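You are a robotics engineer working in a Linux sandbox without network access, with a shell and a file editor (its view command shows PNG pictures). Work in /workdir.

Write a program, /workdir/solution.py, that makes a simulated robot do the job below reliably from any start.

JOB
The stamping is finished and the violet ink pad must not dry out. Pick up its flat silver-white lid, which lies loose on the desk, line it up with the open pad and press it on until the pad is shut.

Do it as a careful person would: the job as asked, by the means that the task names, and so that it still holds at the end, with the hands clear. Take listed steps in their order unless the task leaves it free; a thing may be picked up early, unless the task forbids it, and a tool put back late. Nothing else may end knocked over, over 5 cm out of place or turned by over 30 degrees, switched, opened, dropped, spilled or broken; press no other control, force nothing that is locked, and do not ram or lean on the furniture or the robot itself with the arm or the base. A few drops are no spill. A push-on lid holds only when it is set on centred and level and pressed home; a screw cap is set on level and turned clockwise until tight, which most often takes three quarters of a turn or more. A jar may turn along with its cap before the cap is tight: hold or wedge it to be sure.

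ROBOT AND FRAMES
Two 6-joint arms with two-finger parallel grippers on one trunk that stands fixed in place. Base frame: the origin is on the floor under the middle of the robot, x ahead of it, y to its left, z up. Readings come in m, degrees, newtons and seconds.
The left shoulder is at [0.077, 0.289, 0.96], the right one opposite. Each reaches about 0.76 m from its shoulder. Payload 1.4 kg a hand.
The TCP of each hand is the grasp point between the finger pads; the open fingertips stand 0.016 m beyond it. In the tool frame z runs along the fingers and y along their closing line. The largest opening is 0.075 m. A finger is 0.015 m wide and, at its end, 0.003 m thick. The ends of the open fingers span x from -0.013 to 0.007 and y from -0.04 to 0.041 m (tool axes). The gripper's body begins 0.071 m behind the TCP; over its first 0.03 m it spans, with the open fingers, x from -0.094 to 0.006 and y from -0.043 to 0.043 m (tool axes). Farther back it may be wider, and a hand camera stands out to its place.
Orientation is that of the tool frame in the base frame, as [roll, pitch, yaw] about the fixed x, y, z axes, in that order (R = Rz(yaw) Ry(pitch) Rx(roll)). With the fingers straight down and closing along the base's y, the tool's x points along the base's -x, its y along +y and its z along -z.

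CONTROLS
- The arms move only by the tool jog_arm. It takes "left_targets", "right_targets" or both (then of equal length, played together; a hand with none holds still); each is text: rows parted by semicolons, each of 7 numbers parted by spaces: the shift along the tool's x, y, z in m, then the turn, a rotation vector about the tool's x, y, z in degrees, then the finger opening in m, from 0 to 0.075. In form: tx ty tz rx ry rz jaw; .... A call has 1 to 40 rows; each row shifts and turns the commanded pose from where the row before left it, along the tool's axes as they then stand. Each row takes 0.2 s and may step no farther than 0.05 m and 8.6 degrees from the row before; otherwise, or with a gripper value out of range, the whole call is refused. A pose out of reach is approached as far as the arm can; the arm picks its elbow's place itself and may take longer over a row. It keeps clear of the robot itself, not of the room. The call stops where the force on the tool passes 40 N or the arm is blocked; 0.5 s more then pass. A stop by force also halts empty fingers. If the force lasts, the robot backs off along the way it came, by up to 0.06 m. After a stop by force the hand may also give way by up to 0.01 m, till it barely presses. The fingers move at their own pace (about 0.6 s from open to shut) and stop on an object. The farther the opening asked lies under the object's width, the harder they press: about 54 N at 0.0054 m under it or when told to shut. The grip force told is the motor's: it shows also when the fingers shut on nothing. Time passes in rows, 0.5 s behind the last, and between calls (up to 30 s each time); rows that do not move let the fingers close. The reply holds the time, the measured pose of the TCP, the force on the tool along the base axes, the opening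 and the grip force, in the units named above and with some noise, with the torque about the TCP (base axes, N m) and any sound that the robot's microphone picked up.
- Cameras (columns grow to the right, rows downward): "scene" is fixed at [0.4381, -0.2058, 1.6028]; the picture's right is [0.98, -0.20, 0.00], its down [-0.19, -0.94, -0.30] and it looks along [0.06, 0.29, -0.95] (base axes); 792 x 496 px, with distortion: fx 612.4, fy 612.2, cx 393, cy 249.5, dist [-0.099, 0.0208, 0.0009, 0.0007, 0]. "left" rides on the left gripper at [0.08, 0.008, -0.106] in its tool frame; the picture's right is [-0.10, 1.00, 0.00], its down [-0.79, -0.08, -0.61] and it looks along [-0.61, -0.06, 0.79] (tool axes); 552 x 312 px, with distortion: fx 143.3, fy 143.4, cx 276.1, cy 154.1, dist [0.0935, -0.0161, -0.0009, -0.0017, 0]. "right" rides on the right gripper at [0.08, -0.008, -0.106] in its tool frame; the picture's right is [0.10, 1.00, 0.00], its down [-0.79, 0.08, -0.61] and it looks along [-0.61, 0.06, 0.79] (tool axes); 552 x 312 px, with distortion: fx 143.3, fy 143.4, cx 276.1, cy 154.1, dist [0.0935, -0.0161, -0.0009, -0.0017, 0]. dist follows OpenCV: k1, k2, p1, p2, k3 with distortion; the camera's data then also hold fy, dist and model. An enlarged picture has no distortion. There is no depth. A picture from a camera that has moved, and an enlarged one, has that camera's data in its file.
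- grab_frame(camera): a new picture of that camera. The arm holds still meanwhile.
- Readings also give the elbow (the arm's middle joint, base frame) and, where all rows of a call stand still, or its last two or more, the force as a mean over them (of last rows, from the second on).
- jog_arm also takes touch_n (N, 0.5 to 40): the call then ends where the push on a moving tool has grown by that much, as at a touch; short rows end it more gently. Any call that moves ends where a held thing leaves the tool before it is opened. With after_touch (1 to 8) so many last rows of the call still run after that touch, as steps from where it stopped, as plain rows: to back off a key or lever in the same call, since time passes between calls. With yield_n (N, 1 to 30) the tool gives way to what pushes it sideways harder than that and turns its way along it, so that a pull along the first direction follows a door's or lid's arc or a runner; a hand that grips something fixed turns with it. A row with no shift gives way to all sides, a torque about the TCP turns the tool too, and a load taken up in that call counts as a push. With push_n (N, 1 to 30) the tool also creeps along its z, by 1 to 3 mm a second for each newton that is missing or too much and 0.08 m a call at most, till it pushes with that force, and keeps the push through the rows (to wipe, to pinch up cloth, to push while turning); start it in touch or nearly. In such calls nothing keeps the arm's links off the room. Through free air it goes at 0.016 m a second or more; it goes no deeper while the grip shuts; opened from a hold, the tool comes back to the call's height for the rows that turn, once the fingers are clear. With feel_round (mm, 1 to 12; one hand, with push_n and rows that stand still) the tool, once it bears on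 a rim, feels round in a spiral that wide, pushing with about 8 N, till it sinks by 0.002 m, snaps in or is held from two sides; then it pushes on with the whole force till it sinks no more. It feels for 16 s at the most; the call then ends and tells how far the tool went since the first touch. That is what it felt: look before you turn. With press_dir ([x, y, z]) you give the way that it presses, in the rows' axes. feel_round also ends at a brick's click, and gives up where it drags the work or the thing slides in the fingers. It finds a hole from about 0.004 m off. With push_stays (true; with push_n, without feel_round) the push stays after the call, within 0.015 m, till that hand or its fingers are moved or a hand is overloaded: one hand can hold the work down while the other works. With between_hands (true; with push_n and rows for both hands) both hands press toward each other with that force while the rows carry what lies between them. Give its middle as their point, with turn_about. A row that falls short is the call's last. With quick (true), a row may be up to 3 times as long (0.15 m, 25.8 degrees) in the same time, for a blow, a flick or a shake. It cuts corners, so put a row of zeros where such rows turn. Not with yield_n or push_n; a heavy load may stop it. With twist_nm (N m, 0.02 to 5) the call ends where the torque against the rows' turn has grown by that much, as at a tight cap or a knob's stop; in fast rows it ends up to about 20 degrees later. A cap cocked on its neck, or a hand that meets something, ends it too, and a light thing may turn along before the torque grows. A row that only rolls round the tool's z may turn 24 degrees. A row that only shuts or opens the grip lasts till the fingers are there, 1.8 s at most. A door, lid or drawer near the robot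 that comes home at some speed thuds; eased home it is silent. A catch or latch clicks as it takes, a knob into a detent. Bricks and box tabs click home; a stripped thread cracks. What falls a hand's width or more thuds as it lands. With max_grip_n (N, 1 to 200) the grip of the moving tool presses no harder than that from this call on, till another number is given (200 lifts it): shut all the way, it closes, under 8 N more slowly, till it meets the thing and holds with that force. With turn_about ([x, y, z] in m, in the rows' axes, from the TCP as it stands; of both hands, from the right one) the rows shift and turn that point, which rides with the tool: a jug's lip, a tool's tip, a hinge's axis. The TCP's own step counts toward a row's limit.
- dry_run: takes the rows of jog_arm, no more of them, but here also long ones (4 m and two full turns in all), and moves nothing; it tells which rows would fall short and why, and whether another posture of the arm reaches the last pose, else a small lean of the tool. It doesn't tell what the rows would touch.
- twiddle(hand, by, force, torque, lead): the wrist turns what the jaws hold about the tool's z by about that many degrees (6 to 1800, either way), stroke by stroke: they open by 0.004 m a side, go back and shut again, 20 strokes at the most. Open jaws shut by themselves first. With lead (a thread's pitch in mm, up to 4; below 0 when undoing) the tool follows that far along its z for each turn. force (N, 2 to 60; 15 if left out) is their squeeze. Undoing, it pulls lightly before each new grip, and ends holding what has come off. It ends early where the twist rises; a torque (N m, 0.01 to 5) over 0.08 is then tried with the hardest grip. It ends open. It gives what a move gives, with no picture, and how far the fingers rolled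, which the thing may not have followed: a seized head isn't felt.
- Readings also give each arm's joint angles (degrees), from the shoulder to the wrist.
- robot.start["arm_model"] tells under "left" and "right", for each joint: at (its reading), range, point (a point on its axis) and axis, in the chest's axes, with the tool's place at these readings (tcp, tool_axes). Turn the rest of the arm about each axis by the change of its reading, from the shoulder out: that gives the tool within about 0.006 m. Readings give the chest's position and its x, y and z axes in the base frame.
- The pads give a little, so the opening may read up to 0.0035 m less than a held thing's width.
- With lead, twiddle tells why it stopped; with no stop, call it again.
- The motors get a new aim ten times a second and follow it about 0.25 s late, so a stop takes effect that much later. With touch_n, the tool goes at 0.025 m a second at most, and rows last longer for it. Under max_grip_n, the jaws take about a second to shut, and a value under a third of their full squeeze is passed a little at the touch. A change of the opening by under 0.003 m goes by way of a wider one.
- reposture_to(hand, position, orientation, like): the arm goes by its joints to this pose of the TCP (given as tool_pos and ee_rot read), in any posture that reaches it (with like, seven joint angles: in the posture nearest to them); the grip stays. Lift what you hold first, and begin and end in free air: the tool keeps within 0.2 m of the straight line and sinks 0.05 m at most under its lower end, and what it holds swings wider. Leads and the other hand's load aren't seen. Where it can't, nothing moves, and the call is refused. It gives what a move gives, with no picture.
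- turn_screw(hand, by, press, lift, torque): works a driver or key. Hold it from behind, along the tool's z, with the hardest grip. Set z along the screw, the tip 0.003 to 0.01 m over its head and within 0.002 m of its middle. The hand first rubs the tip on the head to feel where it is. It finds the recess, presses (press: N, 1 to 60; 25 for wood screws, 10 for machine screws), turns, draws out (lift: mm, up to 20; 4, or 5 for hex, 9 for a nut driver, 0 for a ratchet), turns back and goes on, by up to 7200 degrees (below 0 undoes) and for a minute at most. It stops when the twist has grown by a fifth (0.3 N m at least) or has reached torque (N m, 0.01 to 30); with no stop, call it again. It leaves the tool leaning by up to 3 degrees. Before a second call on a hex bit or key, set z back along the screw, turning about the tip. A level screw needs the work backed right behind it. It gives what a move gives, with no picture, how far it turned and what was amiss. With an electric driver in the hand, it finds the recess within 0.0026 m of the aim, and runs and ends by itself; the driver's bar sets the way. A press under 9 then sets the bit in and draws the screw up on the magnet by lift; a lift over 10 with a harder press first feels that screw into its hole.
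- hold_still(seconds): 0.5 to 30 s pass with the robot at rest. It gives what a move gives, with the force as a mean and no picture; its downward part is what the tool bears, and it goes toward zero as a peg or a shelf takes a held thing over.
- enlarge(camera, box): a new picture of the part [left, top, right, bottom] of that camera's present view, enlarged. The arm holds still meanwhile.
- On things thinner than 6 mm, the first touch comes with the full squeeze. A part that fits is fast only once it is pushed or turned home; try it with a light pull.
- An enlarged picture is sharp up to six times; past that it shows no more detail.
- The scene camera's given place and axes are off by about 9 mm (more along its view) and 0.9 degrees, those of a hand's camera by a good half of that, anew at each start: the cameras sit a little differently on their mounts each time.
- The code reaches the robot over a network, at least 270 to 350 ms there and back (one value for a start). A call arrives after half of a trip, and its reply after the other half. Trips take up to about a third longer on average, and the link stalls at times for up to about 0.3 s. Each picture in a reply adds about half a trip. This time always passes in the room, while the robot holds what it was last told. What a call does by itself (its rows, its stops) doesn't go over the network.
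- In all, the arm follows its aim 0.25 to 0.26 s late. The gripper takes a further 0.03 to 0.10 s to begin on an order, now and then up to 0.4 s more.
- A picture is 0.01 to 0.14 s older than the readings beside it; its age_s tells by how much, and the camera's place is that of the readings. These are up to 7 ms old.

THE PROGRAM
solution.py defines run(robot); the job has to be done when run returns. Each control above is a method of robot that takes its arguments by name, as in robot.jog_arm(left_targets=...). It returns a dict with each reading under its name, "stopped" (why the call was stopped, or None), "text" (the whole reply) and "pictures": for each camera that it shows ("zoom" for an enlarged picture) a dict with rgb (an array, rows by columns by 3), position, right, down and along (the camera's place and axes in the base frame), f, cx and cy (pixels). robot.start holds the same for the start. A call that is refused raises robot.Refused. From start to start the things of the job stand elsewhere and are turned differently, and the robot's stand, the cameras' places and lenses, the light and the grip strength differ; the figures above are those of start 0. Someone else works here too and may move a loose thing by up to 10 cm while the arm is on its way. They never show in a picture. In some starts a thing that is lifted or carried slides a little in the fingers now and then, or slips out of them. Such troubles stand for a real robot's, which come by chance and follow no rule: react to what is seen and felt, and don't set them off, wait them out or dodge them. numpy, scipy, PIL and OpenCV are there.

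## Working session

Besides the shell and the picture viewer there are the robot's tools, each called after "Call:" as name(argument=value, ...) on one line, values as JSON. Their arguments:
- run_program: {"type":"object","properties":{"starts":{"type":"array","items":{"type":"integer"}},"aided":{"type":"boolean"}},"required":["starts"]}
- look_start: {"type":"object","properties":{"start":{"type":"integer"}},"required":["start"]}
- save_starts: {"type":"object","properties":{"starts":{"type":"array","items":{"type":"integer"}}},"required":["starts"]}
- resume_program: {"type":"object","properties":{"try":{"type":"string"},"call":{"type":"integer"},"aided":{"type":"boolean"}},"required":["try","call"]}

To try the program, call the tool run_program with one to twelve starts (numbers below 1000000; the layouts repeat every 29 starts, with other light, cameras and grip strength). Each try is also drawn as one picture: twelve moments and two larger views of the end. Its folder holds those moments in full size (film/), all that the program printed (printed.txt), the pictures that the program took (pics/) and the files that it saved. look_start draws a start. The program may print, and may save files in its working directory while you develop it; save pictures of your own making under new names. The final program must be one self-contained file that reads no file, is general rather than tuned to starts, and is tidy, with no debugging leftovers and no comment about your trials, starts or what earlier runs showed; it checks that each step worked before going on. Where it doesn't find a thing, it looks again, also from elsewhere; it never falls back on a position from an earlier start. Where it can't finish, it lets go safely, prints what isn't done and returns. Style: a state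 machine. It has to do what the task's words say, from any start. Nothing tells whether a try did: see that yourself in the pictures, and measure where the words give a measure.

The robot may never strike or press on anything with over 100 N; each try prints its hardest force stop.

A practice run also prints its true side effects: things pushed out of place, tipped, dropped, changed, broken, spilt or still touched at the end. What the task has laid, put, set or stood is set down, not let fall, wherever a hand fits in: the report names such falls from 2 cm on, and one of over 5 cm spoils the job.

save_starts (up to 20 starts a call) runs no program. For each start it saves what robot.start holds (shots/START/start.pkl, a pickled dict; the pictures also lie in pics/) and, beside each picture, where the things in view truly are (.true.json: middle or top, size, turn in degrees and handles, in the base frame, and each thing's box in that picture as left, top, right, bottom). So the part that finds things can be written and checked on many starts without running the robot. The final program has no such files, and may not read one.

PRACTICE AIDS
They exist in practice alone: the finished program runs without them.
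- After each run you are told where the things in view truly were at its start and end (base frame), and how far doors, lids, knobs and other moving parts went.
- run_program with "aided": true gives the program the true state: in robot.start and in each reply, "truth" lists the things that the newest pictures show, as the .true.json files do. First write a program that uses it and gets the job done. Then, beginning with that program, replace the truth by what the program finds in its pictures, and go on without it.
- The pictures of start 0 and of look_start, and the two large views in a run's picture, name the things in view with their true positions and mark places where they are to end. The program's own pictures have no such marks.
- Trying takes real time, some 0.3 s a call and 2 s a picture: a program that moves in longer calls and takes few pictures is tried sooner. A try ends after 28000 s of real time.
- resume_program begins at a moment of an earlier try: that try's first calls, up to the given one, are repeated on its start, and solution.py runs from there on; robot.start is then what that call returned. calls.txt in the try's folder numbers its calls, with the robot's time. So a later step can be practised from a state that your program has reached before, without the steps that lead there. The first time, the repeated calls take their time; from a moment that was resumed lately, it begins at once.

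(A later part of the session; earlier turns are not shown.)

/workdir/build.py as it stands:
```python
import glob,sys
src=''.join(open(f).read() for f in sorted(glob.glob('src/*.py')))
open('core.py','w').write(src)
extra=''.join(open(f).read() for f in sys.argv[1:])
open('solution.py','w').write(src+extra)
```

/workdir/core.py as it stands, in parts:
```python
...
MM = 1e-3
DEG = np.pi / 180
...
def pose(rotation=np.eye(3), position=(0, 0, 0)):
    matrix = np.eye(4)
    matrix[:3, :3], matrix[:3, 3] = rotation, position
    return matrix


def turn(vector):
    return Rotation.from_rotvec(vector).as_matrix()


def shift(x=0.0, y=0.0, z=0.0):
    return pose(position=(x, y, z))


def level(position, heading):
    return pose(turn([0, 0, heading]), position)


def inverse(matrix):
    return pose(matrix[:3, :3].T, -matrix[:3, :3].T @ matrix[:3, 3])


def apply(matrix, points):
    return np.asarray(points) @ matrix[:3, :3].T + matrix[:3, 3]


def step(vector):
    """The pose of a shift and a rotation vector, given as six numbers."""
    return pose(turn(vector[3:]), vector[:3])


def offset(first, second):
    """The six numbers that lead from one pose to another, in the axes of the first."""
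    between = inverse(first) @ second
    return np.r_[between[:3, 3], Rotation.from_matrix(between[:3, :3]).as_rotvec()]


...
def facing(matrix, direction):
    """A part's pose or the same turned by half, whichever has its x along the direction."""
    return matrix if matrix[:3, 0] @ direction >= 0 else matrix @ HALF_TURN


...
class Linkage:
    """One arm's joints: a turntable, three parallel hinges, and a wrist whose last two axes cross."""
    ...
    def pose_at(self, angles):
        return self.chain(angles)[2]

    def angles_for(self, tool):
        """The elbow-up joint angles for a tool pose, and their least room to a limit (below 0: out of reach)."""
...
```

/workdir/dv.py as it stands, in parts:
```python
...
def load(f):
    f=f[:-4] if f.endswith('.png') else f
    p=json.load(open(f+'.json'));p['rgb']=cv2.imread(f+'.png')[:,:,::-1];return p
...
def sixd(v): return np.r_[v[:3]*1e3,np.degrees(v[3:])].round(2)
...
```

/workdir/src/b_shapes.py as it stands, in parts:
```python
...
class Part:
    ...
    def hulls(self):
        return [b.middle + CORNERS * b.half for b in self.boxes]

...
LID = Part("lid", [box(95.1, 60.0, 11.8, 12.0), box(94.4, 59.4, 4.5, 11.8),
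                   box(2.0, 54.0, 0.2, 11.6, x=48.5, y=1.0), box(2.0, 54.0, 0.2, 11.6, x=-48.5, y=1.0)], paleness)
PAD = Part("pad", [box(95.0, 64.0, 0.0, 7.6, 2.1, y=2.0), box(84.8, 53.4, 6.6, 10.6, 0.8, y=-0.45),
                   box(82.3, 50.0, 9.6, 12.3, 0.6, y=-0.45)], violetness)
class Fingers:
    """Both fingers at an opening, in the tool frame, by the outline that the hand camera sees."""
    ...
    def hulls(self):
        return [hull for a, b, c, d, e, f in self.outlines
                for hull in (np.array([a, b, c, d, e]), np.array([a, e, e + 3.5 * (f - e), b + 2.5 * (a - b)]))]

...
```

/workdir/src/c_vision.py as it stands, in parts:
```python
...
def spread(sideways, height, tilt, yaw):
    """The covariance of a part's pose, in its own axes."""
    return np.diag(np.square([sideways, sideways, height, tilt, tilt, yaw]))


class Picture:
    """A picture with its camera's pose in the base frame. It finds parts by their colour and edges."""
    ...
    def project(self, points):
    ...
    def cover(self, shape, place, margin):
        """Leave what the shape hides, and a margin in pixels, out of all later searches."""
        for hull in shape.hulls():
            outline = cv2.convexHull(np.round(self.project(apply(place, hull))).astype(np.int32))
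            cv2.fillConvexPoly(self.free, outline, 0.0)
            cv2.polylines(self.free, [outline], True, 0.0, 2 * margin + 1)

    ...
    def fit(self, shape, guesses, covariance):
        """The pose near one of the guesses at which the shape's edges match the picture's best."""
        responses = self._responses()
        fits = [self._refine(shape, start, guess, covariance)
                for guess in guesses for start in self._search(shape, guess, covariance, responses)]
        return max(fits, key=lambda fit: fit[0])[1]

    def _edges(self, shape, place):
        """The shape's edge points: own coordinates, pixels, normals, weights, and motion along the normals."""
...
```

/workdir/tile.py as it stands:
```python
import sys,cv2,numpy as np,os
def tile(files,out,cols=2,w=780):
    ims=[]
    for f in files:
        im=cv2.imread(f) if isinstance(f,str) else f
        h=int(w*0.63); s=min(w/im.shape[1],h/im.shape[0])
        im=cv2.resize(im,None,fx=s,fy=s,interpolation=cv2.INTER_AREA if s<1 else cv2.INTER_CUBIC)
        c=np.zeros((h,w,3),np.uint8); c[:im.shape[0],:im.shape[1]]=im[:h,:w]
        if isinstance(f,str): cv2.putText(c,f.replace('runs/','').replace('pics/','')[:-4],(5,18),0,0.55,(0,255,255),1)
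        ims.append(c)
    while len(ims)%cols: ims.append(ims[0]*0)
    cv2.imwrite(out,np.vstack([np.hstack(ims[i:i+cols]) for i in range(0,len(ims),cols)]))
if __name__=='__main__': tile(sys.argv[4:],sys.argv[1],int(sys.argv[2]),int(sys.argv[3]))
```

View /workdir/mine/a.png

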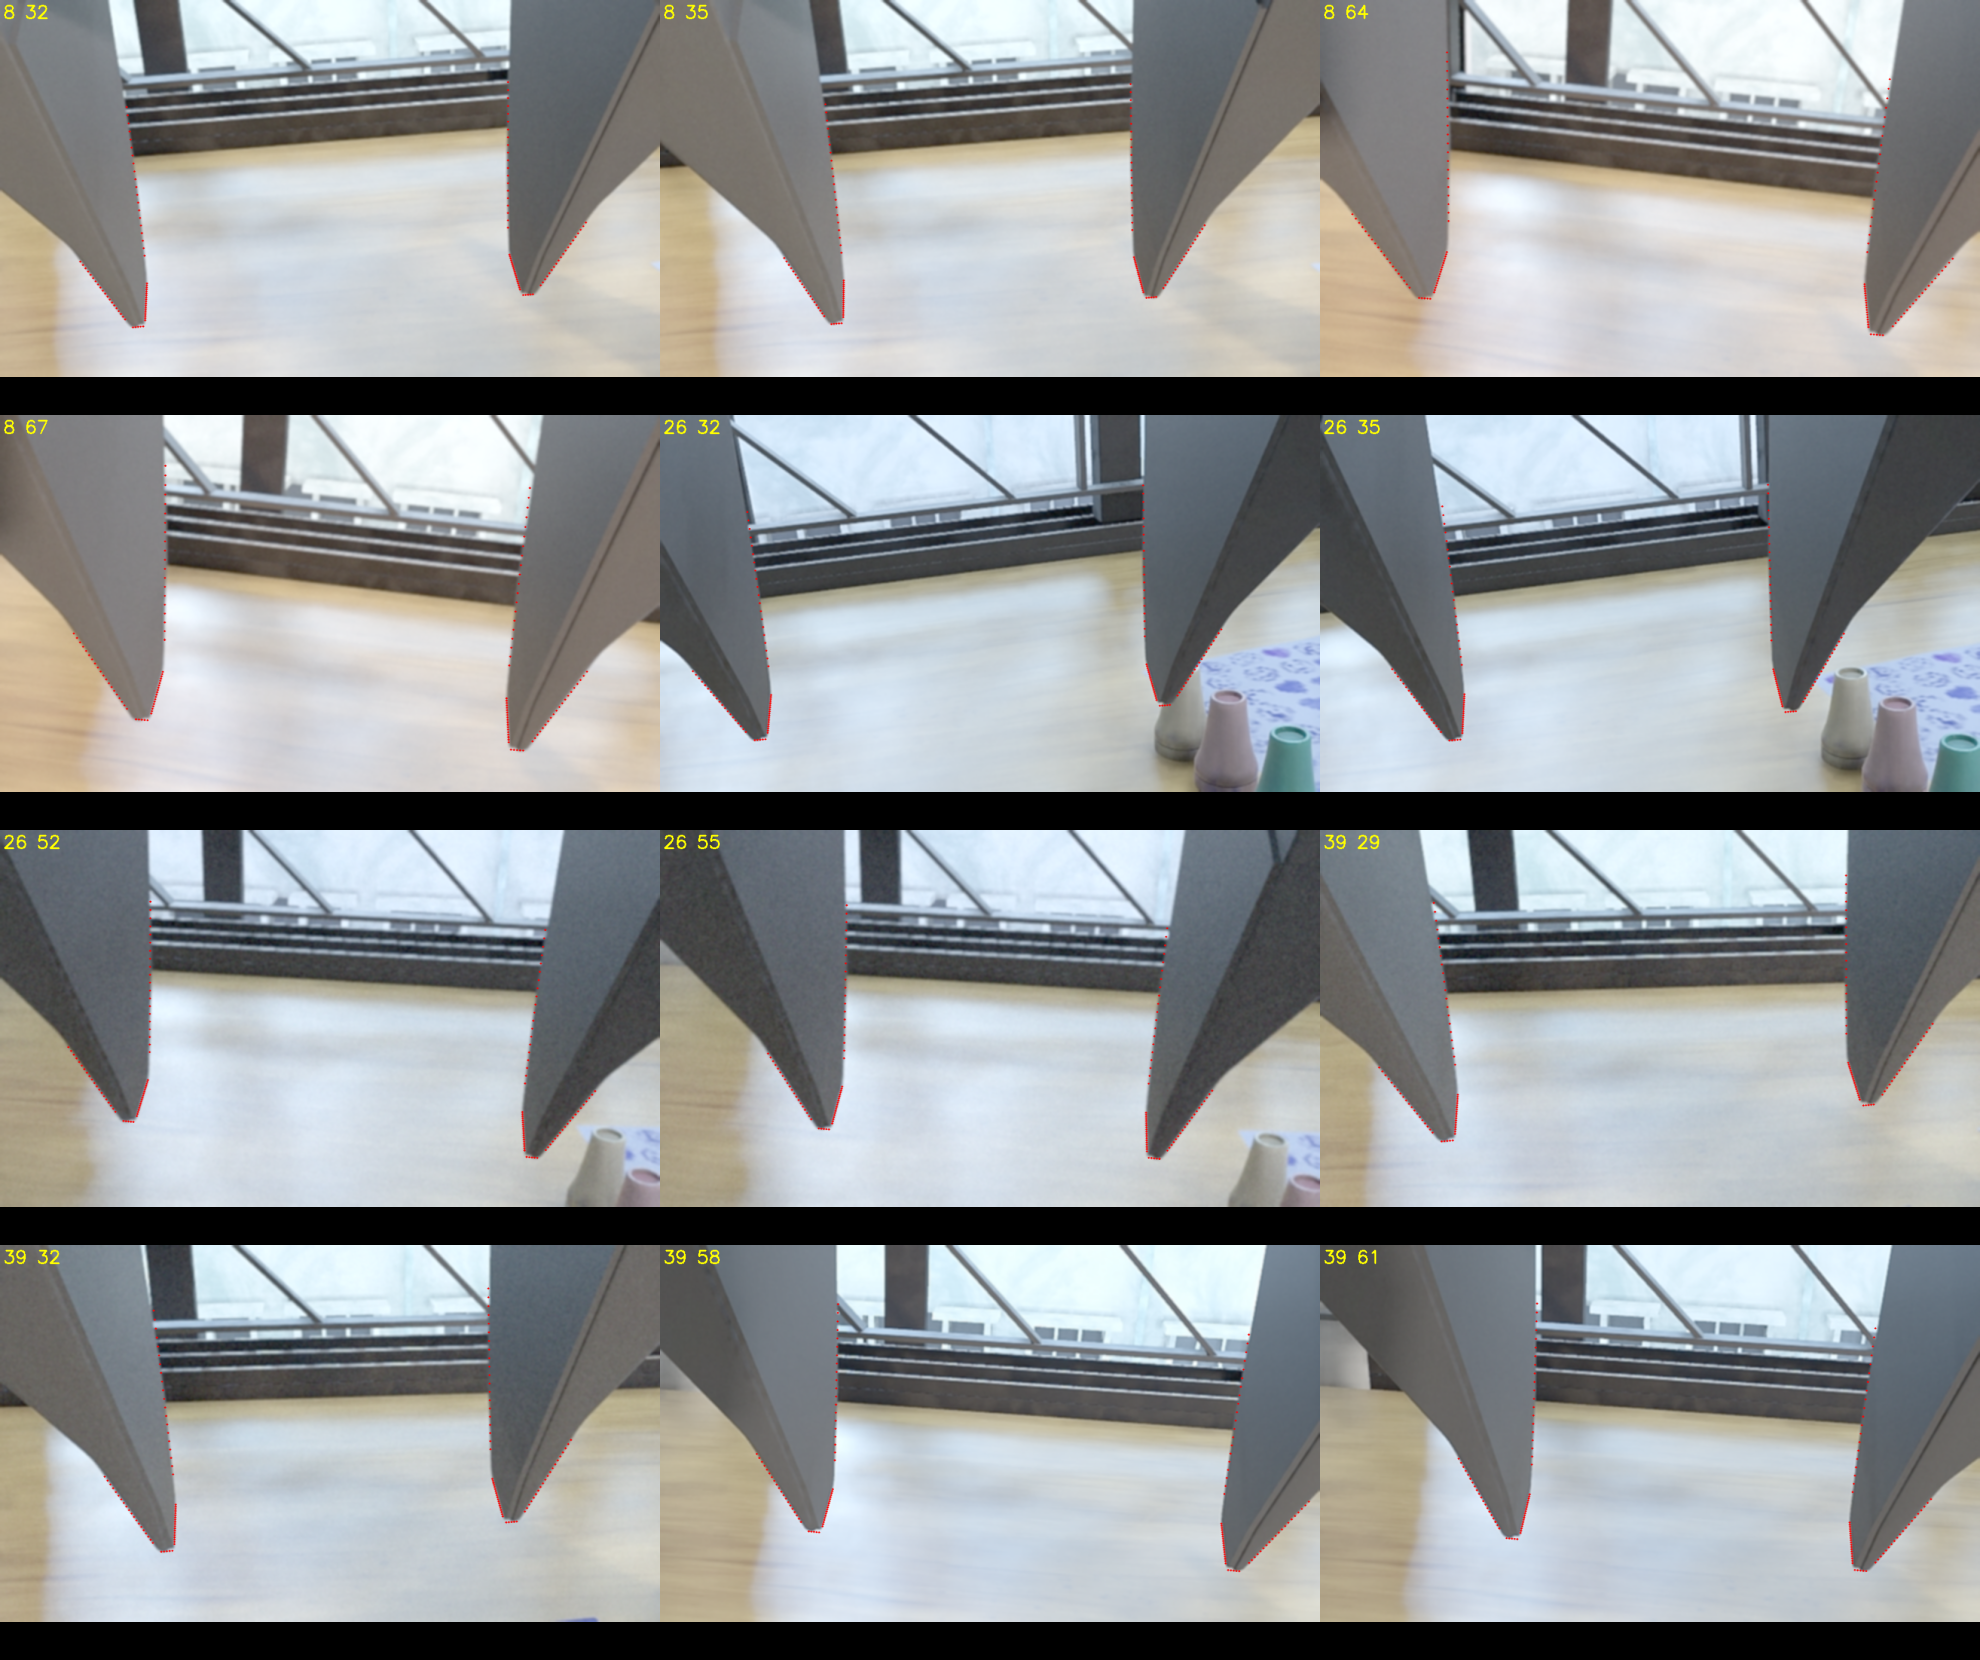

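Call:
run_program(starts=[8,39], aided=true)

```text
start 8: the program ran to its end; ended at 80 s after 59 calls; force stops 0; side effects: none; picture: runs/008_start8/film.png
truly, at the start (base frame, m): violet ink pad middle [0.413, -0.049, 0.766], turned 60.0 degrees; lid of the violet ink pad middle [0.48, 0.08, 0.766], turned -90.0 degrees; teal smile stamp middle [0.503, -0.123, 0.782], turned -90.0 degrees; cover of the teal stamp middle [0.503, -0.123, 0.763], turned -90.0 degrees; pink wink stamp middle [0.538, -0.115, 0.782], turned -50.0 degrees; cover of the pink stamp middle [0.538, -0.115, 0.763], turned -50.0 degrees; cream heart stamp middle [0.571, -0.109, 0.782], turned -100.0 degrees; half stamped sheet middle [0.523, -0.241, 0.76], its own corners [[0.363, -0.155, 0.76], [0.389, -0.364, 0.76], [0.684, -0.327, 0.76], [0.658, -0.119, 0.761]], 100% lying open; cover of the cream stamp middle [0.571, -0.109, 0.763], turned -100.0 degrees
truly, at the end (base frame, m): violet ink pad middle [0.413, -0.049, 0.766], turned 60.0 degrees; lid of the violet ink pad middle [0.48, 0.08, 0.766], turned -90.0 degrees; pink wink stamp middle [0.538, -0.115, 0.782], turned -50.0 degrees; teal smile stamp middle [0.503, -0.123, 0.782], turned -90.0 degrees; cover of the pink stamp middle [0.538, -0.115, 0.763], turned -50.0 degrees; cover of the teal stamp middle [0.503, -0.123, 0.763], turned -90.0 degrees; cream heart stamp middle [0.571, -0.109, 0.782], turned -100.0 degrees; cover of the cream stamp middle [0.571, -0.109, 0.763], turned -100.0 degrees; half stamped sheet middle [0.523, -0.241, 0.76], its own corners [[0.363, -0.155, 0.76], [0.389, -0.364, 0.76], [0.684, -0.327, 0.76], [0.658, -0.119, 0.761]], 100% lying open
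[ 0.    -1.651 -2.018  3.669  0.     0.   ]

start 39: the program ran to its end; ended at 79 s after 59 calls; force stops 0; side effects: none; picture: runs/008_start39/film.png
truly, at the start (base frame, m): violet ink pad middle [0.535, -0.032, 0.766], turned -85.0 degrees; lid of the violet ink pad middle [0.48, 0.08, 0.766], turned -90.0 degrees; teal smile stamp middle [0.503, -0.123, 0.782], turned -90.0 degrees; cover of the teal stamp middle [0.503, -0.123, 0.763], turned -90.0 degrees; pink wink stamp middle [0.538, -0.115, 0.782], turned -50.0 degrees; cover of the pink stamp middle [0.538, -0.115, 0.763], turned -50.0 degrees; cream heart stamp middle [0.571, -0.109, 0.782], turned -100.0 degrees; cover of the cream stamp middle [0.571, -0.109, 0.763], turned -100.0 degrees; half stamped sheet middle [0.523, -0.241, 0.76], its own corners [[0.363, -0.155, 0.76], [0.389, -0.364, 0.76], [0.684, -0.327, 0.76], [0.658, -0.119, 0.761]], 100% lying open
truly, at the end (base frame, m): violet ink pad middle [0.535, -0.032, 0.766], turned -85.0 degrees; lid of the violet ink pad middle [0.48, 0.08, 0.766], turned -90.0 degrees; teal smile stamp middle [0.503, -0.123, 0.782], turned -90.0 degrees; pink wink stamp middle [0.538, -0.115, 0.782], turned -50.0 degrees; cover of the teal stamp middle [0.503, -0.123, 0.763], turned -90.0 degrees; cover of the pink stamp middle [0.538, -0.115, 0.763], turned -50.0 degrees; cream heart stamp middle [0.571, -0.109, 0.782], turned -100.0 degrees; cover of the cream stamp middle [0.571, -0.109, 0.763], turned -100.0 degrees; half stamped sheet middle [0.523, -0.241, 0.76], its own corners [[0.363, -0.155, 0.76], [0.389, -0.364, 0.76], [0.684, -0.327, 0.76], [0.658, -0.119, 0.761]], 100% lying open
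[ 0.    -1.653 -2.016  3.669  0.     0.   ]
```

```bash
cd /workdir && cat > t11.py <<'E'
from dv import *
for s in (8,39):
    start,log=pickle.load(open(f'runs/008_start{s}/log.pkl','rb'));g=level([0.48,0.08,0.76],0);ref=None
    L=Linkage(start,'left')
    for i,e in enumerate(log):
        if e[0]=='go': G=e[2]
        if e[0]=='pic':
            pic=Picture(e[3]);f=pic.fit(LID,[g],spread(0.012,0.008,3*DEG,3*DEG) if ref is None else spread(0.003,0.003,DEG,DEG));g=f.pose
            rel=inverse(f.pose)@e[5]
            if ref is None: ref=rel
            print(s,e[2],'read-cmd',((e[5][:3,3]-G[:3,3])*1e3).round(1),((L.angles_for(e[5])[0]-L.angles_for(G)[0])/DEG).round(2),'true',sixd(np.r_[rel[:3,3]-ref[:3,3],Rotation.from_matrix(rel[:3,:3]@ref[:3,:3].T).as_rotvec()]))
E
python3 t11.py
```

```text
8 n1 read-cmd [ 5.1 -4.9  8.7] [ 0.27 -0.46 -1.04  0.12  0.21  0.35] true [0. 0. 0. 0. 0. 0.]
8 n1 read-cmd [ 1.8 -5.2  4. ] [ 0.55 -0.01 -0.84  0.27  0.44  0.67] true [-4.04 -0.31 -4.38  0.56  0.06  0.16]
8 n1 read-cmd [ 2.4 -4.5  7.2] [ 0.36 -0.53 -0.64  0.21  0.13  0.25] true [-3.49  0.17 -0.8   0.37 -0.22 -0.09]
8 n1 read-cmd [ 4.2 -2.8  8.2] [ 0.07 -0.66 -0.62  0.03  0.03 -0.08] true [-1.09  1.9  -0.37  0.19  0.24 -0.18]
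8 n1 read-cmd [ 0.8 -1.8  4.9] [ 0.19 -0.7   0.16 -0.18  0.16  0.14] true [-4.25  3.04 -3.55  0.44  0.72 -0.09]
8 n1 read-cmd [-0.6 -3.5  6.5] [ 0.42 -0.69 -0.32  0.61  0.13  0.5 ] true [-6.23  1.17 -1.45  0.49  0.33  0.08]
8 n3 read-cmd [-0.  -2.   5.1] [ 0.39 -0.67  0.04  0.14  0.58  0.36] true [-5.72  2.84 -3.06  0.89  0.    0.15]
8 n3 read-cmd [ 3.2 -4.5  8.8] [ 0.44 -0.64 -0.8   0.33  0.51  0.38] true [-2.33  0.28  0.66  0.59 -0.52  0.1 ]
8 n3 read-cmd [ 0.4 -2.3  6.1] [ 0.25 -0.56 -0.45  0.63  0.16  0.35] true [-5.48  2.27 -1.74  0.69  0.29  0.17]
8 n3 read-cmd [ 2.3 -1.5  6.2] [ 0.13 -0.57 -0.37  0.22  0.38  0.35] true [-3.57  3.13 -2.09  0.71 -0.11  0.35]
8 n3 read-cmd [ 0.6 -1.5  5.5] [ 0.25 -0.62 -0.16  0.3   0.4   0.23] true [-5.06  3.25 -2.59  0.86  0.14  0.12]
8 n3 read-cmd [ 2.6 -1.4  8. ] [ 0.11 -0.67 -0.64  0.6   0.4   0.43] true [-3.38  3.23  0.19  0.71 -0.14  0.47]
8 n8 read-cmd [ 0.8 -2.   5.7] [ 0.23 -0.62 -0.19  0.26  0.25  0.3 ] true [-4.9   2.77 -2.13  0.67  0.11  0.15]
8 n8 read-cmd [ 1.6 -2.1  5.8] [ 0.15 -0.63 -0.17  0.05  0.09  0.18] true [-3.71  2.82 -2.73  0.37  0.56 -0.  ]
8 n8 read-cmd [ 1.8 -3.   7.5] [ 0.35 -0.68 -0.48  0.39  0.5   0.54] true [-3.79  1.89 -0.7   0.64 -0.14  0.34]
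8 n8 read-cmd [ 0.7 -2.1  5.7] [ 0.28 -0.59 -0.26  0.35  0.35  0.35] true [-4.48  2.53 -2.89  0.7   0.75  0.15]
8 n8 read-cmd [ 0.5 -1.7  5.5] [ 0.16 -0.57 -0.27  0.46  0.15  0.54] true [-5.31  3.07 -2.45  0.54  0.37  0.41]
8 n8 read-cmd [ 0.9 -3.1  6.8] [ 0.36 -0.76 -0.19  0.2   0.33  0.47] true [-4.91  1.81 -1.52  0.55 -0.09  0.2 ]
8 wobble read-cmd [-0.6 -0.7  2.1] [ 0.05 -0.4   0.21  0.   -0.13  0.2 ] true [-6.27  4.27 -5.99  0.54  0.69  0.15]
8 wobble read-cmd [-0.6  0.1  1.3] [-0.05 -0.24  0.1   0.13 -0.24 -0.05] true [-6.18  5.34 -6.99  0.65  0.9   0.01]
8 wobble read-cmd [-0.1 -0.1  1.8] [-0.1  -0.31  0.13  0.02 -0.32  0.06] true [-5.51  4.86 -6.15  0.49  0.79  0.14]
8 wobble read-cmd [-0.9  0.7  1.5] [-0.14 -0.24  0.01  0.38 -0.36 -0.1 ] true [-6.19  6.36 -6.69  0.63  1.12  0.06]
8 wobble read-cmd [-1.1  0.8 -0.3] [-0.11 -0.19  0.38 -0.11 -0.27  0.  ] true [-5.92  6.2  -8.84  0.57  1.58  0.11]
8 wobble read-cmd [ 1.5 -0.4  2.3] [-0.14 -0.1  -0.36  0.2  -0.25  0.1 ] true [-3.85  4.87 -5.7   0.42  0.7   0.26]
8 still read-cmd [ 1.5 -0.1  2.2] [-0.17 -0.12 -0.29  0.15 -0.26  0.07] true [-3.86  5.24 -5.88  0.41  0.7   0.23]
8 still read-cmd [ 1.5 -0.1  2.2] [-0.17 -0.12 -0.29  0.15 -0.26  0.07] true [-3.84  5.07 -5.94  0.47  0.65  0.28]
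8 still read-cmd [ 1.5 -0.1  2.1] [-0.17 -0.11 -0.28  0.14 -0.26  0.07] true [-3.11  5.16 -6.75  0.3   1.15  0.13]
8 still read-cmd [ 1.5 -0.1  2.1] [-0.17 -0.11 -0.28  0.14 -0.26  0.07] true [-3.13  5.35 -6.47  0.24  1.31  0.13]
39 n1 read-cmd [ 1.1 -3.3  7. ] [ 0.38 -0.79 -0.16  0.1   0.35  0.38] true [0. 0. 0. 0. 0. 0.]
39 n1 read-cmd [ 2.8 -3.4  7.8] [ 0.24 -0.7  -0.47  0.1   0.14  0.11] true [ 1.53 -0.29  0.95 -0.29 -0.76 -0.26]
39 n1 read-cmd [ 2.1 -3.9  9.2] [ 0.32 -0.82 -0.63  0.48  0.12  0.2 ] true [ 0.52 -0.56  2.57 -0.3  -0.68 -0.25]
39 n1 read-cmd [ 2.7 -4.1  9.4] [ 0.33 -0.86 -0.58  0.26  0.18  0.09] true [ 1.1  -0.88  2.93 -0.26 -0.9  -0.31]
39 n1 read-cmd [ 1.6 -4.2  8.7] [ 0.49 -0.79 -0.56  0.44  0.46  0.28] true [-0.16 -0.79  1.95  0.01 -0.74 -0.23]
39 n1 read-cmd [ 3.3 -5.   8.3] [ 0.36 -0.6  -0.75  0.14  0.1   0.11] true [ 2.35 -2.08  1.3  -0.39 -0.31 -0.4 ]
39 n3 read-cmd [ 1.  -3.4  6.8] [ 0.39 -0.61 -0.47  0.44  0.32  0.33] true [-0.05 -0.1   0.1  -0.07  0.25 -0.17]
39 n3 read-cmd [ 1.5 -2.7  6.5] [ 0.34 -0.58 -0.44  0.36  0.5   0.47] true [-0.09  0.71 -0.2   0.07 -0.49  0.11]
39 n3 read-cmd [ 1.7 -1.   7.8] [ 0.03 -0.8  -0.4   0.53  0.06 -0.  ] true [ 0.88  2.42  0.58 -0.25  0.12 -0.22]
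39 n3 read-cmd [ 0.9 -2.6  6.8] [ 0.35 -0.75 -0.21  0.25  0.4   0.19] true [-0.43  0.74  0.27  0.07 -0.53 -0.19]
39 n3 read-cmd [ 0.4 -1.5  6.1] [ 0.29 -0.69 -0.2   0.42  0.43  0.08] true [-1.16  2.1  -0.83  0.33 -0.32 -0.25]
39 n3 read-cmd [ 1.8 -2.4  7.5] [ 0.3  -0.73 -0.39  0.34  0.47  0.22] true [ 0.41  1.11  1.01  0.15 -0.66 -0.05]
39 n8 read-cmd [ 0.7 -2.4  5.6] [ 0.36 -0.39 -0.61  0.7   0.51  0.46] true [-0.89  1.06 -1.2   0.3  -0.24  0.1 ]
39 n8 read-cmd [ 1.1 -2.2  6.6] [ 0.33 -0.5  -0.65  0.75  0.55  0.42] true [-0.52  1.28  0.19  0.29 -0.37  0.14]
39 n8 read-cmd [ 0.5 -1.7  5.5] [ 0.25 -0.56 -0.29  0.44  0.32  0.16] true [-0.43  1.85 -1.81  0.01  0.2  -0.25]
39 n8 read-cmd [ 1.5 -2.7  7.5] [ 0.32 -0.59 -0.68  0.7   0.45  0.47] true [ 0.72  0.93  0.11 -0.08  0.05  0.02]
39 n8 read-cmd [ 0.7 -1.8  5.9] [ 0.29 -0.5  -0.49  0.64  0.42  0.2 ] true [-0.26  1.79 -0.88  0.07  0.44 -0.26]
39 n8 read-cmd [-0.5 -2.4  5. ] [ 0.41 -0.59 -0.11  0.38  0.47  0.59] true [-1.89  1.76 -1.77  0.12 -0.13  0.18]
39 wobble read-cmd [-2.  -0.4  0.9] [ 0.11 -0.48  0.63 -0.22 -0.14  0.09] true [-3.79  3.14 -6.12 -0.08  0.35 -0.22]
39 wobble read-cmd [-0.7 -1.3  0.6] [ 0.13 -0.12  0.07 -0.03 -0.13  0.1 ] true [-2.39  2.29 -6.21 -0.06  0.35 -0.22]
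39 wobble read-cmd [-1.1  0.2  0.1] [-0.02 -0.13  0.17  0.09 -0.18  0.01] true [-2.71  3.9  -6.71  0.09  0.47 -0.14]
39 wobble read-cmd [-1.   0.9 -1.1] [-0.08 -0.15  0.52 -0.34 -0.16 -0.07] true [-1.99  5.43 -7.81 -0.    0.48 -0.12]
39 wobble read-cmd [-2.1  1.4 -1.7] [-0.08 -0.18  0.68 -0.28 -0.23 -0.22] true [-3.32  5.94 -8.6   0.11  0.66 -0.25]
39 wobble read-cmd [0.4 0.1 0.5] [-0.12 -0.1   0.06 -0.11 -0.27 -0.05] true [-0.64  4.55 -6.43 -0.1   0.28  0.01]
39 still read-cmd [0.4 0.1 0.5] [-0.12 -0.1   0.06 -0.11 -0.27 -0.05] true [-0.57  4.61 -6.38 -0.12  0.3  -0.02]
39 still read-cmd [0.4 0.1 0.5] [-0.12 -0.1   0.06 -0.11 -0.27 -0.05] true [-0.57  4.57 -6.41 -0.07  0.3  -0.  ]
39 still read-cmd [0.3 0.1 0.5] [-0.12 -0.11  0.1  -0.12 -0.27 -0.04] true [-0.68  4.53 -6.46 -0.04  0.27  0.  ]
39 still read-cmd [0.3 0.1 0.5] [-0.12 -0.11  0.1  -0.12 -0.27 -0.04] true [-0.72  4.65 -6.33 -0.12  0.28 -0.03]
```

```bash
cd /workdir && cat > src/e_arm.py <<'E'


# ---------------------------------------------------------------- arm

WIDE = 0.075
TIP = shift(7 * MM, 0, 16 * MM)


def leaning(tilt, along=0.0, height=0.0):
    """The tool's pose with its fingers leaning toward x and their lowest corner at this place."""
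    return pose(turn([0, np.pi - tilt, 0]), (along, 0, height)) @ inverse(TIP)


class Bumped(Exception):
    """A move through what should be free air was stopped."""


class Arm:
    """An arm with its hand and camera. It keeps track of the aim, which the soft joints trail."""

    def __init__(self, robot, side):
        self.robot, self.side = robot, side
        self.linkage = Linkage(robot.start, side)
        self._read(robot.start)
        self.aim, self.opening, self.trail = self.tool, WIDE, np.zeros(6)
        self.lens = Picture(robot.start["pictures"][side])
        self.mount, self.correction = inverse(self.tool) @ self.lens.pose, np.eye(4)

    def _read(self, reply):
        rotation = Rotation.from_euler("xyz", reply[self.side + "_ee_rot"], degrees=True)
        self.tool = pose(rotation.as_matrix(), reply[self.side + "_tool_pos"])
        self.gap, self.squeeze = reply[self.side + "_finger_gap"], reply[self.side + "_grip_force"]
        self.force = np.array(reply[self.side + "_force"])

    def angles(self, tool):
        return self.linkage.angles_for(tool)[0]

    def room(self, tool):
        return self.linkage.angles_for(tool)[1]

    def follow(self, aims, **options):
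        """Lead the aim through these poses, a row each. Gives the last reply."""
        for first in range(0, len(aims), 40):
            path = [self.aim] + aims[first:first + 40]
            rows = [np.r_[offset(a, b) / [1, 1, 1, DEG, DEG, DEG], self.opening] for a, b in zip(path, path[1:])]
            text = ";".join(" ".join(f"{value:.6f}" for value in row) for row in rows)
            reply = self.robot.jog_arm(**{self.side + "_targets": text}, **options)
            self._read(reply)
            self.aim = self.tool if reply["stopped"] else path[-1]
            if reply["stopped"]:
                break
        return reply

    def move(self, *targets, pace=0.025):
        """Go through the targets on straight lines, by at most pace a row."""
        aims = [self.aim]
        for target in targets:
            start, way = aims[-1], offset(aims[-1], target)
            count = int(max(np.linalg.norm(way[:3]) / pace, np.linalg.norm(way[3:]) / (6 * DEG))) + 1
            aims += [start @ step(way * (i + 1) / count) for i in range(count)]
        self._freely(aims[1:])

    def swing(self, target):
        """Go to the target by turning all joints evenly."""
        start, end = self.angles(self.aim), self.angles(target)
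        for count in range(1, 200):
            aims = [self.linkage.pose_at(angles) for angles in np.linspace(start, end, count + 1)]
            ways = np.array([offset(a, b) for a, b in zip(aims, aims[1:])])
            if np.linalg.norm(ways[:, :3], axis=1).max() < 0.03 and np.linalg.norm(ways[:, 3:], axis=1).max() < 6 * DEG:
                break
        self.move(*aims[1:], pace=0.04)

    def _freely(self, aims):
        stopped = self.follow(aims)["stopped"]
        if stopped:
            raise Bumped(stopped)

    def settle(self, target):
        """Come down on the target with the slack of all joints taken up the same way, and learn how far they trail."""
        angles = self.angles(target)
        above = self.angles(shift(z=0.024) @ target) + self.trail
        aside = above + np.array([1.2, 0, 0, 0, 1.5, 1.2]) * DEG
        way = [above, aside, aside, above, *np.linspace(above, angles + self.trail, 6)[1:]]
        self.move(*map(self.linkage.pose_at, way))
        self.trail = np.clip(self.trail + 0.6 * (angles - self.angles(self.tool)), -2 * DEG, 2 * DEG)

    def set_fingers(self, opening, **options):
        self.opening = opening
        self.follow([self.aim] * 3, **options)

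    def look(self, points=None, border=12):
        """A picture from the hand's camera, enlarged round the points if some are given."""
        self.lens.pose = self.tool @ self.mount @ self.correction
        picture = take_picture(self.robot, self.side, self.lens, points, border, self.correction)
        self.tool = picture.pose @ inverse(self.mount @ self.correction)
        return picture

    def calibrate(self):
        """Find from the fingers' outline where the camera truly sits. Tells whether they were made out."""
        fingers = Fingers(self.gap)
        picture = self.look(apply(self.tool, np.concatenate(fingers.outlines)), 20)
        fit = picture.fit(fingers, [self.tool], spread(5 * MM, 5 * MM, 0.5 * DEG, 0.5 * DEG))
        if fit.support > 0.6:
            self.correction = inverse(fit.pose @ self.mount) @ picture.pose
        return fit.support > 0.6
E
cat >> src/c_vision.py <<'E'


def take_picture(robot, camera, lens, points=None, border=0, correction=np.eye(4)):
    """A new picture, enlarged round the points as they show in the lens, an earlier picture of that camera."""
    if points is None:
        return Picture(robot.grab_frame(camera=camera)["pictures"][camera], correction)
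    pixels, size = lens.project(points), np.array(lens.free.shape[::-1])
    low = np.clip(pixels.min(axis=0) - border, 0, size - 40)
    high = np.clip(pixels.max(axis=0) + border, low + 40, size)
    reply = robot.enlarge(camera=camera, box=[int(value) for value in (*low, *high)])
    return Picture(reply["pictures"]["zoom"], correction)
E
cat > devlib.py <<'E'


import pickle,time,sys
np.set_printoptions(precision=3,suppress=True,linewidth=170)
def six(T): return np.r_[T[:3,3]*1e3,Rotation.from_matrix(T[:3,:3]).as_euler('xyz',degrees=True)].round(1)
def sixd(v): return np.r_[v[:3]*1e3,np.degrees(v[3:])].round(1)
def draw(pic,items,s=2,txt='',flip=True):
    im=(255*np.clip(pic.rgb[:,:,::-1]/max(150,np.percentile(pic.rgb,99)),0,1)**0.5).astype(np.uint8)
    im[cv2.morphologyEx(pic.free,cv2.MORPH_GRADIENT,np.ones((2,2)))>0]=(0,160,0)
    im=cv2.resize(im,None,fx=s,fy=s,interpolation=cv2.INTER_CUBIC)
    for sh,T,*col in items:
        for u in pic._edges(sh,T)[1]:
            if abs(u).max()<3000: cv2.circle(im,tuple(np.round((u*s+(s-1)/2)*16).astype(int).tolist()),18,col[0] if col else (0,0,255),-1,cv2.LINE_AA,4)
    if flip: im=im[::-1,::-1].copy()
    cv2.putText(im,txt,(5,30),0,1,(0,255,255),2)
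    return im
def truth(r,n):
    t=[t for t in r['truth'] if t['name']==n][0]; return level(np.r_[t['centre'][:2],0.76],np.radians(t['yaw']+90))
COUNT=[0]
def shot(pic,items,txt):
    COUNT[0]+=1;cv2.imwrite('d%03d.jpg'%COUNT[0],draw(pic,items,txt='%d %s'%(COUNT[0],txt)));return COUNT[0]
E
cat > probe.py <<'E'
def corners(part,T): return apply(T,np.concatenate(part.hulls()))
def tr(r): return [(t['name'][:3],t['centre'],t['yaw'],t['tilt']) for t in r.get('truth',[]) if 'violet' in t['name']]
class X:
    def __init__(s,robot):
        s.robot=robot;A=s.A=Arm(robot,'left');B=Arm(robot,'right')
        B.swing(level([0.19,-0.28,0.98],5*DEG)@leaning(0))
        r=robot.grab_frame(camera='scene');lid=truth(r,'lid of the violet ink pad');pad=truth(r,'violet ink pad')
        tilt=20*DEG;grip=leaning(tilt,-0.005,0.006)
        A.swing(shift(z=0.06)@lid@grip);print(A.calibrate(),six(A.correction))
        prior=spread(0.012,0.008,3*DEG,3*DEG)
        for h in (0.06,0.025,0.025,0,0,0,0,0,0):
            A.settle(lid@shift(z=h)@grip)
            p=A.look(corners(LID,lid));p.cover(Fingers(A.gap),A.tool,5);f=p.fit(LID,[lid],prior);lid=f.pose;prior=spread(0.003,0.003,DEG,DEG)
            e=offset(shift(z=h)@grip@TIP,inverse(lid)@A.tool@TIP);e=np.r_[grip[:3,:3]@e[:3],grip[:3,:3]@e[3:]]
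            print(shot(p,[(LID,lid)],'reach'),h,round(f.support,2),six(lid),sixd(e))
            if h==0 and abs(e[2])<1*MM: break
        A.set_fingers(0,max_grip_n=30);print(A.gap,A.squeeze,A.force)
        s.held=inverse(A.tool)@lid;s.pad=None
        s.see('gripped')
        A.move(shift(z=0.035)@A.aim);s.see('lifted')
        r=robot.grab_frame(camera='left');pad=truth(r,'violet ink pad');s.pad=pad
        s.sign=facing(np.eye(4),pad[:3,:3].T@[1,0,0])
        A.move(s.goal(0,0.07,0.03)); s.see('beside',spread(0.012,0.008,3*DEG,3*DEG))
        r=robot.grab_frame(camera='left');pad2=truth(r,'violet ink pad')
        if np.linalg.norm(pad2-pad)>0.01:
            s.pad=pad2;A.move(s.goal(0,0.07,0.03)); s.see('beside',spread(0.012,0.008,3*DEG,3*DEG))
        A.settle(s.goal(0,0.03,0.025));s.see('near',spread(0.003,0.003,DEG,DEG))
    def goal(s,x,y,z,pitch=0): return s.pad@s.sign@pose(turn([0,-pitch,0]),(x,y,z))@inverse(s.held)
    def see(s,txt,prior=spread(0.002,0.002,0.4*DEG,0.7*DEG)):
        A=s.A;pts=corners(LID,A.tool@s.held)
        if s.pad is not None: pts=np.r_[pts,corners(PAD,s.pad)]
        p=A.look(pts,8);p.cover(Fingers(A.gap),A.tool,5)
        f=p.fit(LID,[A.tool@s.held],spread(0.002,0.002,2*DEG,DEG));s.held=inverse(A.tool)@f.pose;items=[(LID,f.pose)]
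        o=['held',six(inverse(s.held)@TIP),round(f.support,2)]
        if s.pad is not None:
            p.cover(LID,f.pose,2);g=p.fit(PAD,[s.pad],prior);s.pad=g.pose;items.append((PAD,g.pose,(0,255,255)))
            s.err=offset(s.pad@s.sign,f.pose);o+=['pad',six(s.pad),round(g.support,2),int(g.count),'ERR',sixd(s.err)]
        print(shot(p,items,txt),txt,*o,A.force)
def run(robot):
    s=X(robot);A=s.A
    for i in range(8):
        A.settle(s.goal(0,0,0.013));s.see('hover')
        if i>1 and abs(s.err[:2]).max()<0.8*MM: break
    down=-s.pad[:3,2]
    for i in range(12):
        r=A.follow([shift(*down*d)@A.aim for d in (0.001,0.002,0.003)]);print(r['text'][-200:] if r['stopped'] or 'ound' in r['text'] else '');s.see('down')
        if A.force[2]>28 or r['stopped']:break
    print(tr(robot.grab_frame(camera='left')))
    A.move(shift(z=0.05)@A.aim,pace=0.005);s.see('up');print(tr(robot.grab_frame(camera='left')))
E
python3 build.py devlib.py probe.py
```

```text
(no output)
```

Call:
run_program(starts=[39,8], aided=true)

```text
start 39: the program ran to its end; ended at 101 s after 68 calls; force stops 0; side effects: violet pad lid is still touched; picture: runs/009_start39/film.png
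truly, at the start (base frame, m): violet ink pad middle [0.535, -0.032, 0.766], turned -85.0 degrees; lid of the violet ink pad middle [0.48, 0.08, 0.766], turned -90.0 degrees; teal smile stamp middle [0.503, -0.123, 0.782], turned -90.0 degrees; cover of the teal stamp middle [0.503, -0.123, 0.763], turned -90.0 degrees; pink wink stamp middle [0.538, -0.115, 0.782], turned -50.0 degrees; cover of the pink stamp middle [0.538, -0.115, 0.763], turned -50.0 degrees; cream heart stamp middle [0.571, -0.109, 0.782], turned -100.0 degrees; cover of the cream stamp middle [0.571, -0.109, 0.763], turned -100.0 degrees; half stamped sheet middle [0.523, -0.241, 0.76], its own corners [[0.363, -0.155, 0.76], [0.389, -0.364, 0.76], [0.684, -0.327, 0.76], [0.658, -0.119, 0.761]], 100% lying open
truly, at the end (base frame, m): violet ink pad middle [0.542, -0.035, 0.766], turned -82.0 degrees; lid of the violet ink pad middle [0.496, -0.006, 0.78], turned -84.0 degrees; teal smile stamp middle [0.503, -0.123, 0.782], turned -90.0 degrees; pink wink stamp middle [0.538, -0.115, 0.782], turned -50.0 degrees; cover of the teal stamp middle [0.503, -0.123, 0.763], turned -90.0 degrees; cover of the pink stamp middle [0.538, -0.115, 0.763], turned -50.0 degrees; cream heart stamp middle [0.571, -0.109, 0.782], turned -100.0 degrees; cover of the cream stamp middle [0.571, -0.109, 0.763], turned -100.0 degrees; half stamped sheet middle [0.523, -0.241, 0.76], its own corners [[0.363, -0.155, 0.76], [0.389, -0.364, 0.76], [0.684, -0.327, 0.76], [0.658, -0.119, 0.761]], 100% lying open
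9.7  12.7 179.9] 0.83 pad [538.  -36.  760.    2.   -0.8   3.8] 0.75 60 ERR [-37.9  31.9  11.6   0.4   0.3  -0.2] [-4.1  1.7  3.1]

18 down held [ -8.2   0.3   4.1 179.7  12.2 179.8] 0.82 pad [540.  -38.  760.9   2.   -0.5   4. ] 0.74 58 ERR [-36.   30.9   9.1  -0.2  -1.3  -0.4] [-3.1  1.3  3.5]

19 down held [  -8.3    0.1    3.9 -180.    10.1  179.7] 0.86 pad [540.3 -38.2 760.7   1.9  -0.5   4.1] 0.8 55 ERR [-36.1  31.1   8.4   0.1  -3.4  -0.3] [ 3.2 -2.6  4. ]

20 down held [  -8.4    0.1    3.9 -179.9   10.   179.7] 0.86 pad [540.4 -38.3 760.5   1.9  -0.5   4.1] 0.81 55 ERR [-36.   31.    8.4   0.2  -3.5  -0.2] [-2.6  1.5  4.8]

21 down held [  -8.4    0.1    3.9 -179.9   10.   179.7] 0.86 pad [540.6 -38.2 760.3   1.9  -0.5   4.1] 0.84 55 ERR [-35.9  30.9   8.1  -0.   -3.7  -0.2] [ 1.4 -1.8  6.6]

22 down held [ -8.4   0.3   4.4 179.6  10.5 179.8] 0.81 pad [540.8 -38.  760.2   1.9  -0.4   4.1] 0.84 56 ERR [-35.8  30.6   7.4  -0.6  -3.4  -0.5] [ 1.  -1.1  6.6]

23 down held [ -8.5   0.3   4.4 179.6  10.4 179.9] 0.81 pad [541.  -38.3 760.2   1.9  -0.4   4.1] 0.84 56 ERR [-35.7  30.5   7.3  -0.7  -3.4  -0.6] [-0.8  0.   7.4]

24 down held [ -8.5   0.3   4.4 179.6  10.4 179.9] 0.81 pad [541.4 -38.2 760.2   1.9  -0.4   4.2] 0.83 56 ERR [-35.5  30.3   7.1  -0.8  -3.5  -0.6] [-0.6 -0.5  8.3]

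25 down held [ -8.4   0.2   4.  179.9   9.9 179.7] 0.85 pad [541.5 -38.7 760.1   1.9  -0.4   4.3] 0.85 55 ERR [-35.3  30.3   7.3  -0.7  -4.2  -0.6] [ 0.7 -0.4  9. ]

26 down held [ -8.5   0.3   4.4 179.7  10.4 179.9] 0.82 pad [541.7 -39.  760.    1.9  -0.3   4.4] 0.85 56 ERR [-35.1  30.    6.7  -1.   -3.8  -0.9] [-2.8  2.   9.2]

27 down held [  -8.4    0.1    4.  -180.     9.9  179.7] 0.85 pad [541.9 -39.2 760.    1.9  -0.3   4.5] 0.88 55 ERR [-34.9  30.1   6.9  -0.9  -4.4  -0.8] [ 0.6 -1.5 10. ]

28 down held [  -8.4    0.1    3.9 -180.     9.9  179.7] 0.86 pad [542.4 -39.2 759.9   1.8  -0.3   4.6] 0.86 55 ERR [-34.7  29.9   6.7  -1.   -4.6  -0.8] [ 0.5 -0.3 11.1]

29 down held [  -8.4    0.1    3.9 -179.9    9.8  179.7] 0.86 pad [542.9 -39.6 760.    1.8  -0.2   4.7] 0.88 50 ERR [-34.5  29.8   6.5  -1.1  -4.8  -1. ] [-0.5  0.4 12.1]
[('vio', [0.546, -0.037, 0.766], -83.0, 0), ('lid', [0.506, -0.013, 0.775], -84.0, 4)]
30 up held [  -8.4    0.1    3.9 -179.9    9.8  179.7] 0.86 pad [542.  -38.2 760.4   1.9  -0.4   4.5] 0.78 58 ERR [-42.6  36.9  13.4   0.8  -2.1  -0.9] [-5.   4.   2.1]
[('vio', [0.542, -0.035, 0.766], -82.0, 0), ('lid', [0.496, -0.006, 0.78], -84.0, 2)]

start 8: the program ran to its end; ended at 85 s after 58 calls; force stops 0; side effects: violet pad lid is still touched; picture: runs/009_start8/film.png
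truly, at the start (base frame, m): violet ink pad middle [0.413, -0.049, 0.766], turned 60.0 degrees; lid of the violet ink pad middle [0.48, 0.08, 0.766], turned -90.0 degrees; teal smile stamp middle [0.503, -0.123, 0.782], turned -90.0 degrees; cover of the teal stamp middle [0.503, -0.123, 0.763], turned -90.0 degrees; pink wink stamp middle [0.538, -0.115, 0.782], turned -50.0 degrees; cover of the pink stamp middle [0.538, -0.115, 0.763], turned -50.0 degrees; cream heart stamp middle [0.571, -0.109, 0.782], turned -100.0 degrees; half stamped sheet middle [0.523, -0.241, 0.76], its own corners [[0.363, -0.155, 0.76], [0.389, -0.364, 0.76], [0.684, -0.327, 0.76], [0.658, -0.119, 0.761]], 100% lying open; cover of the cream stamp middle [0.571, -0.109, 0.763], turned -100.0 degrees
truly, at the end (base frame, m): violet ink pad middle [0.408, -0.046, 0.766], turned 61.0 degrees; lid of the violet ink pad middle [0.409, -0.043, 0.777], turned -119.0 degrees; teal smile stamp middle [0.503, -0.123, 0.782], turned -90.0 degrees; cover of the teal stamp middle [0.503, -0.123, 0.763], turned -90.0 degrees; pink wink stamp middle [0.538, -0.115, 0.782], turned -50.0 degrees; cover of the pink stamp middle [0.538, -0.115, 0.763], turned -50.0 degrees; cream heart stamp middle [0.571, -0.109, 0.782], turned -100.0 degrees; cover of the cream stamp middle [0.571, -0.109, 0.763], turned -100.0 degrees; half stamped sheet middle [0.523, -0.241, 0.76], its own corners [[0.363, -0.155, 0.76], [0.389, -0.364, 0.76], [0.684, -0.327, 0.76], [0.658, -0.119, 0.761]], 100% lying open
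-1.4  0.9  2.1]
12 hover held [  -7.5    0.     3.7  179.9   19.6 -179.8] 0.79 pad [412.3 -53.5 762.9  -0.4   2.2 148.9] 0.9 27 ERR [-0.6  0.1 12.3 -0.1 -0.2  0.2] [ 0.3 -1.   2.2]

13 down held [  -7.5    0.1    3.7  179.9   19.6 -179.8] 0.77 pad [412.5 -53.5 763.   -0.4   2.2 148.9] 0.93 26 ERR [-1.   0.5  9.8 -0.1 -0.2  0.2] [-0.6 -0.1  1.3]

14 down held [  -7.5    0.1    3.7  180.    19.6 -179.8] 0.76 pad [411.6 -53.7 762.7  -0.4   2.2 149. ] 0.86 3 ERR [-0.7  0.9  6.2  0.  -0.   0.2] [-1.1  2.1  1.9]

15 down held [  -7.6    0.1    3.8  179.9   19.6 -179.8] 0.78 pad [411.7 -53.8 762.7  -0.4   2.2 149. ] 0.92 3 ERR [-0.3  0.8  5.9 -0.  -0.1  0.2] [-2.8  2.3  2.1]

16 down held [  -7.5    0.1    3.8  180.    19.6 -179.8] 0.78 pad [411.9 -53.9 763.   -0.4   2.2 149. ] 0.86 3 ERR [-0.2  0.7  5.7 -0.  -0.2  0.2] [-0.7 -0.8  3.1]

17 down held [  -7.6    0.1    3.8  180.    19.6 -179.8] 0.73 pad [412.3 -54.3 763.5  -0.4   2.2 149. ] 0.85 3 ERR [ 0.6  0.3  4.6 -0.1 -0.5  0.1] [-3.9  4.   5.2]

18 down held [  -7.6    0.1    3.8  179.9   19.6 -179.8] 0.69 pad [413.1 -54.5 764.   -0.3   2.2 149.1] 0.76 3 ERR [ 1.3  0.   4.2 -0.3 -0.8  0.1] [-3.6  2.7  6. ]

19 down held [  -7.6    0.1    3.8  179.9   19.6 -179.8] 0.73 pad [412.9 -54.9 764.2  -0.3   2.1 149.1] 0.44 27 ERR [ 3.1 -0.4  3.8 -0.5 -1.2  0. ] [-1.8  1.9  4.8]

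20 down held [  -7.5    0.1    3.7  179.9   19.6 -179.8] 0.75 pad [413.6 -55.5 765.2  -0.3   2.1 149.1] 0.35 5 ERR [ 3.7 -0.8  2.6 -0.7 -1.6 -0. ] [-2.6  2.2  7.7]

21 down held [  -7.4    0.     3.7 -180.    19.7 -179.8] 0.77 pad [414.  -55.7 765.6  -0.3   2.1 149.2] 0.47 4 ERR [ 3.5 -1.   2.1 -0.6 -1.6 -0. ] [-2.8  2.6  7.5]

22 down held [  -7.5    0.     3.7  180.    19.6 -179.8] 0.78 pad [414.6 -55.9 766.1  -0.3   2.1 149.2] 0.59 4 ERR [ 3.7 -1.4  1.3 -0.7 -1.8 -0.1] [-3.1  2.8  8.7]

23 down held [  -7.4    0.     3.6 -179.9   19.7 -179.8] 0.77 pad [414.8 -56.2 766.4  -0.3   2.1 149.2] 0.54 5 ERR [ 3.7 -1.6  1.  -0.6 -1.8 -0.1] [-3.9  3.6  9.9]

24 down held [  -7.5    0.1    3.7  179.9   19.7 -179.8] 0.79 pad [414.4 -56.  766.1  -0.3   2.1 149.2] 0.35 6 ERR [ 4.9 -1.6  1.  -0.8 -1.9 -0.1] [-4.7  6.3 10.8]
[('vio', [0.418, -0.055, 0.766], 61.0, 0), ('lid', [0.419, -0.053, 0.772], -119.0, 3)]
25 up held [  -7.5    0.1    3.7  179.9   19.8 -179.8] 0.78 pad [408.3 -53.3 761.5  -0.2   2.2 149.5] 0.89 28 ERR [-2.   2.6 12.4  0.2  2.1 -0.6] [-2.1  2.  -2.4]
[('vio', [0.408, -0.046, 0.766], 61.0, 0), ('lid', [0.409, -0.043, 0.777], -119.0, 2)]
```

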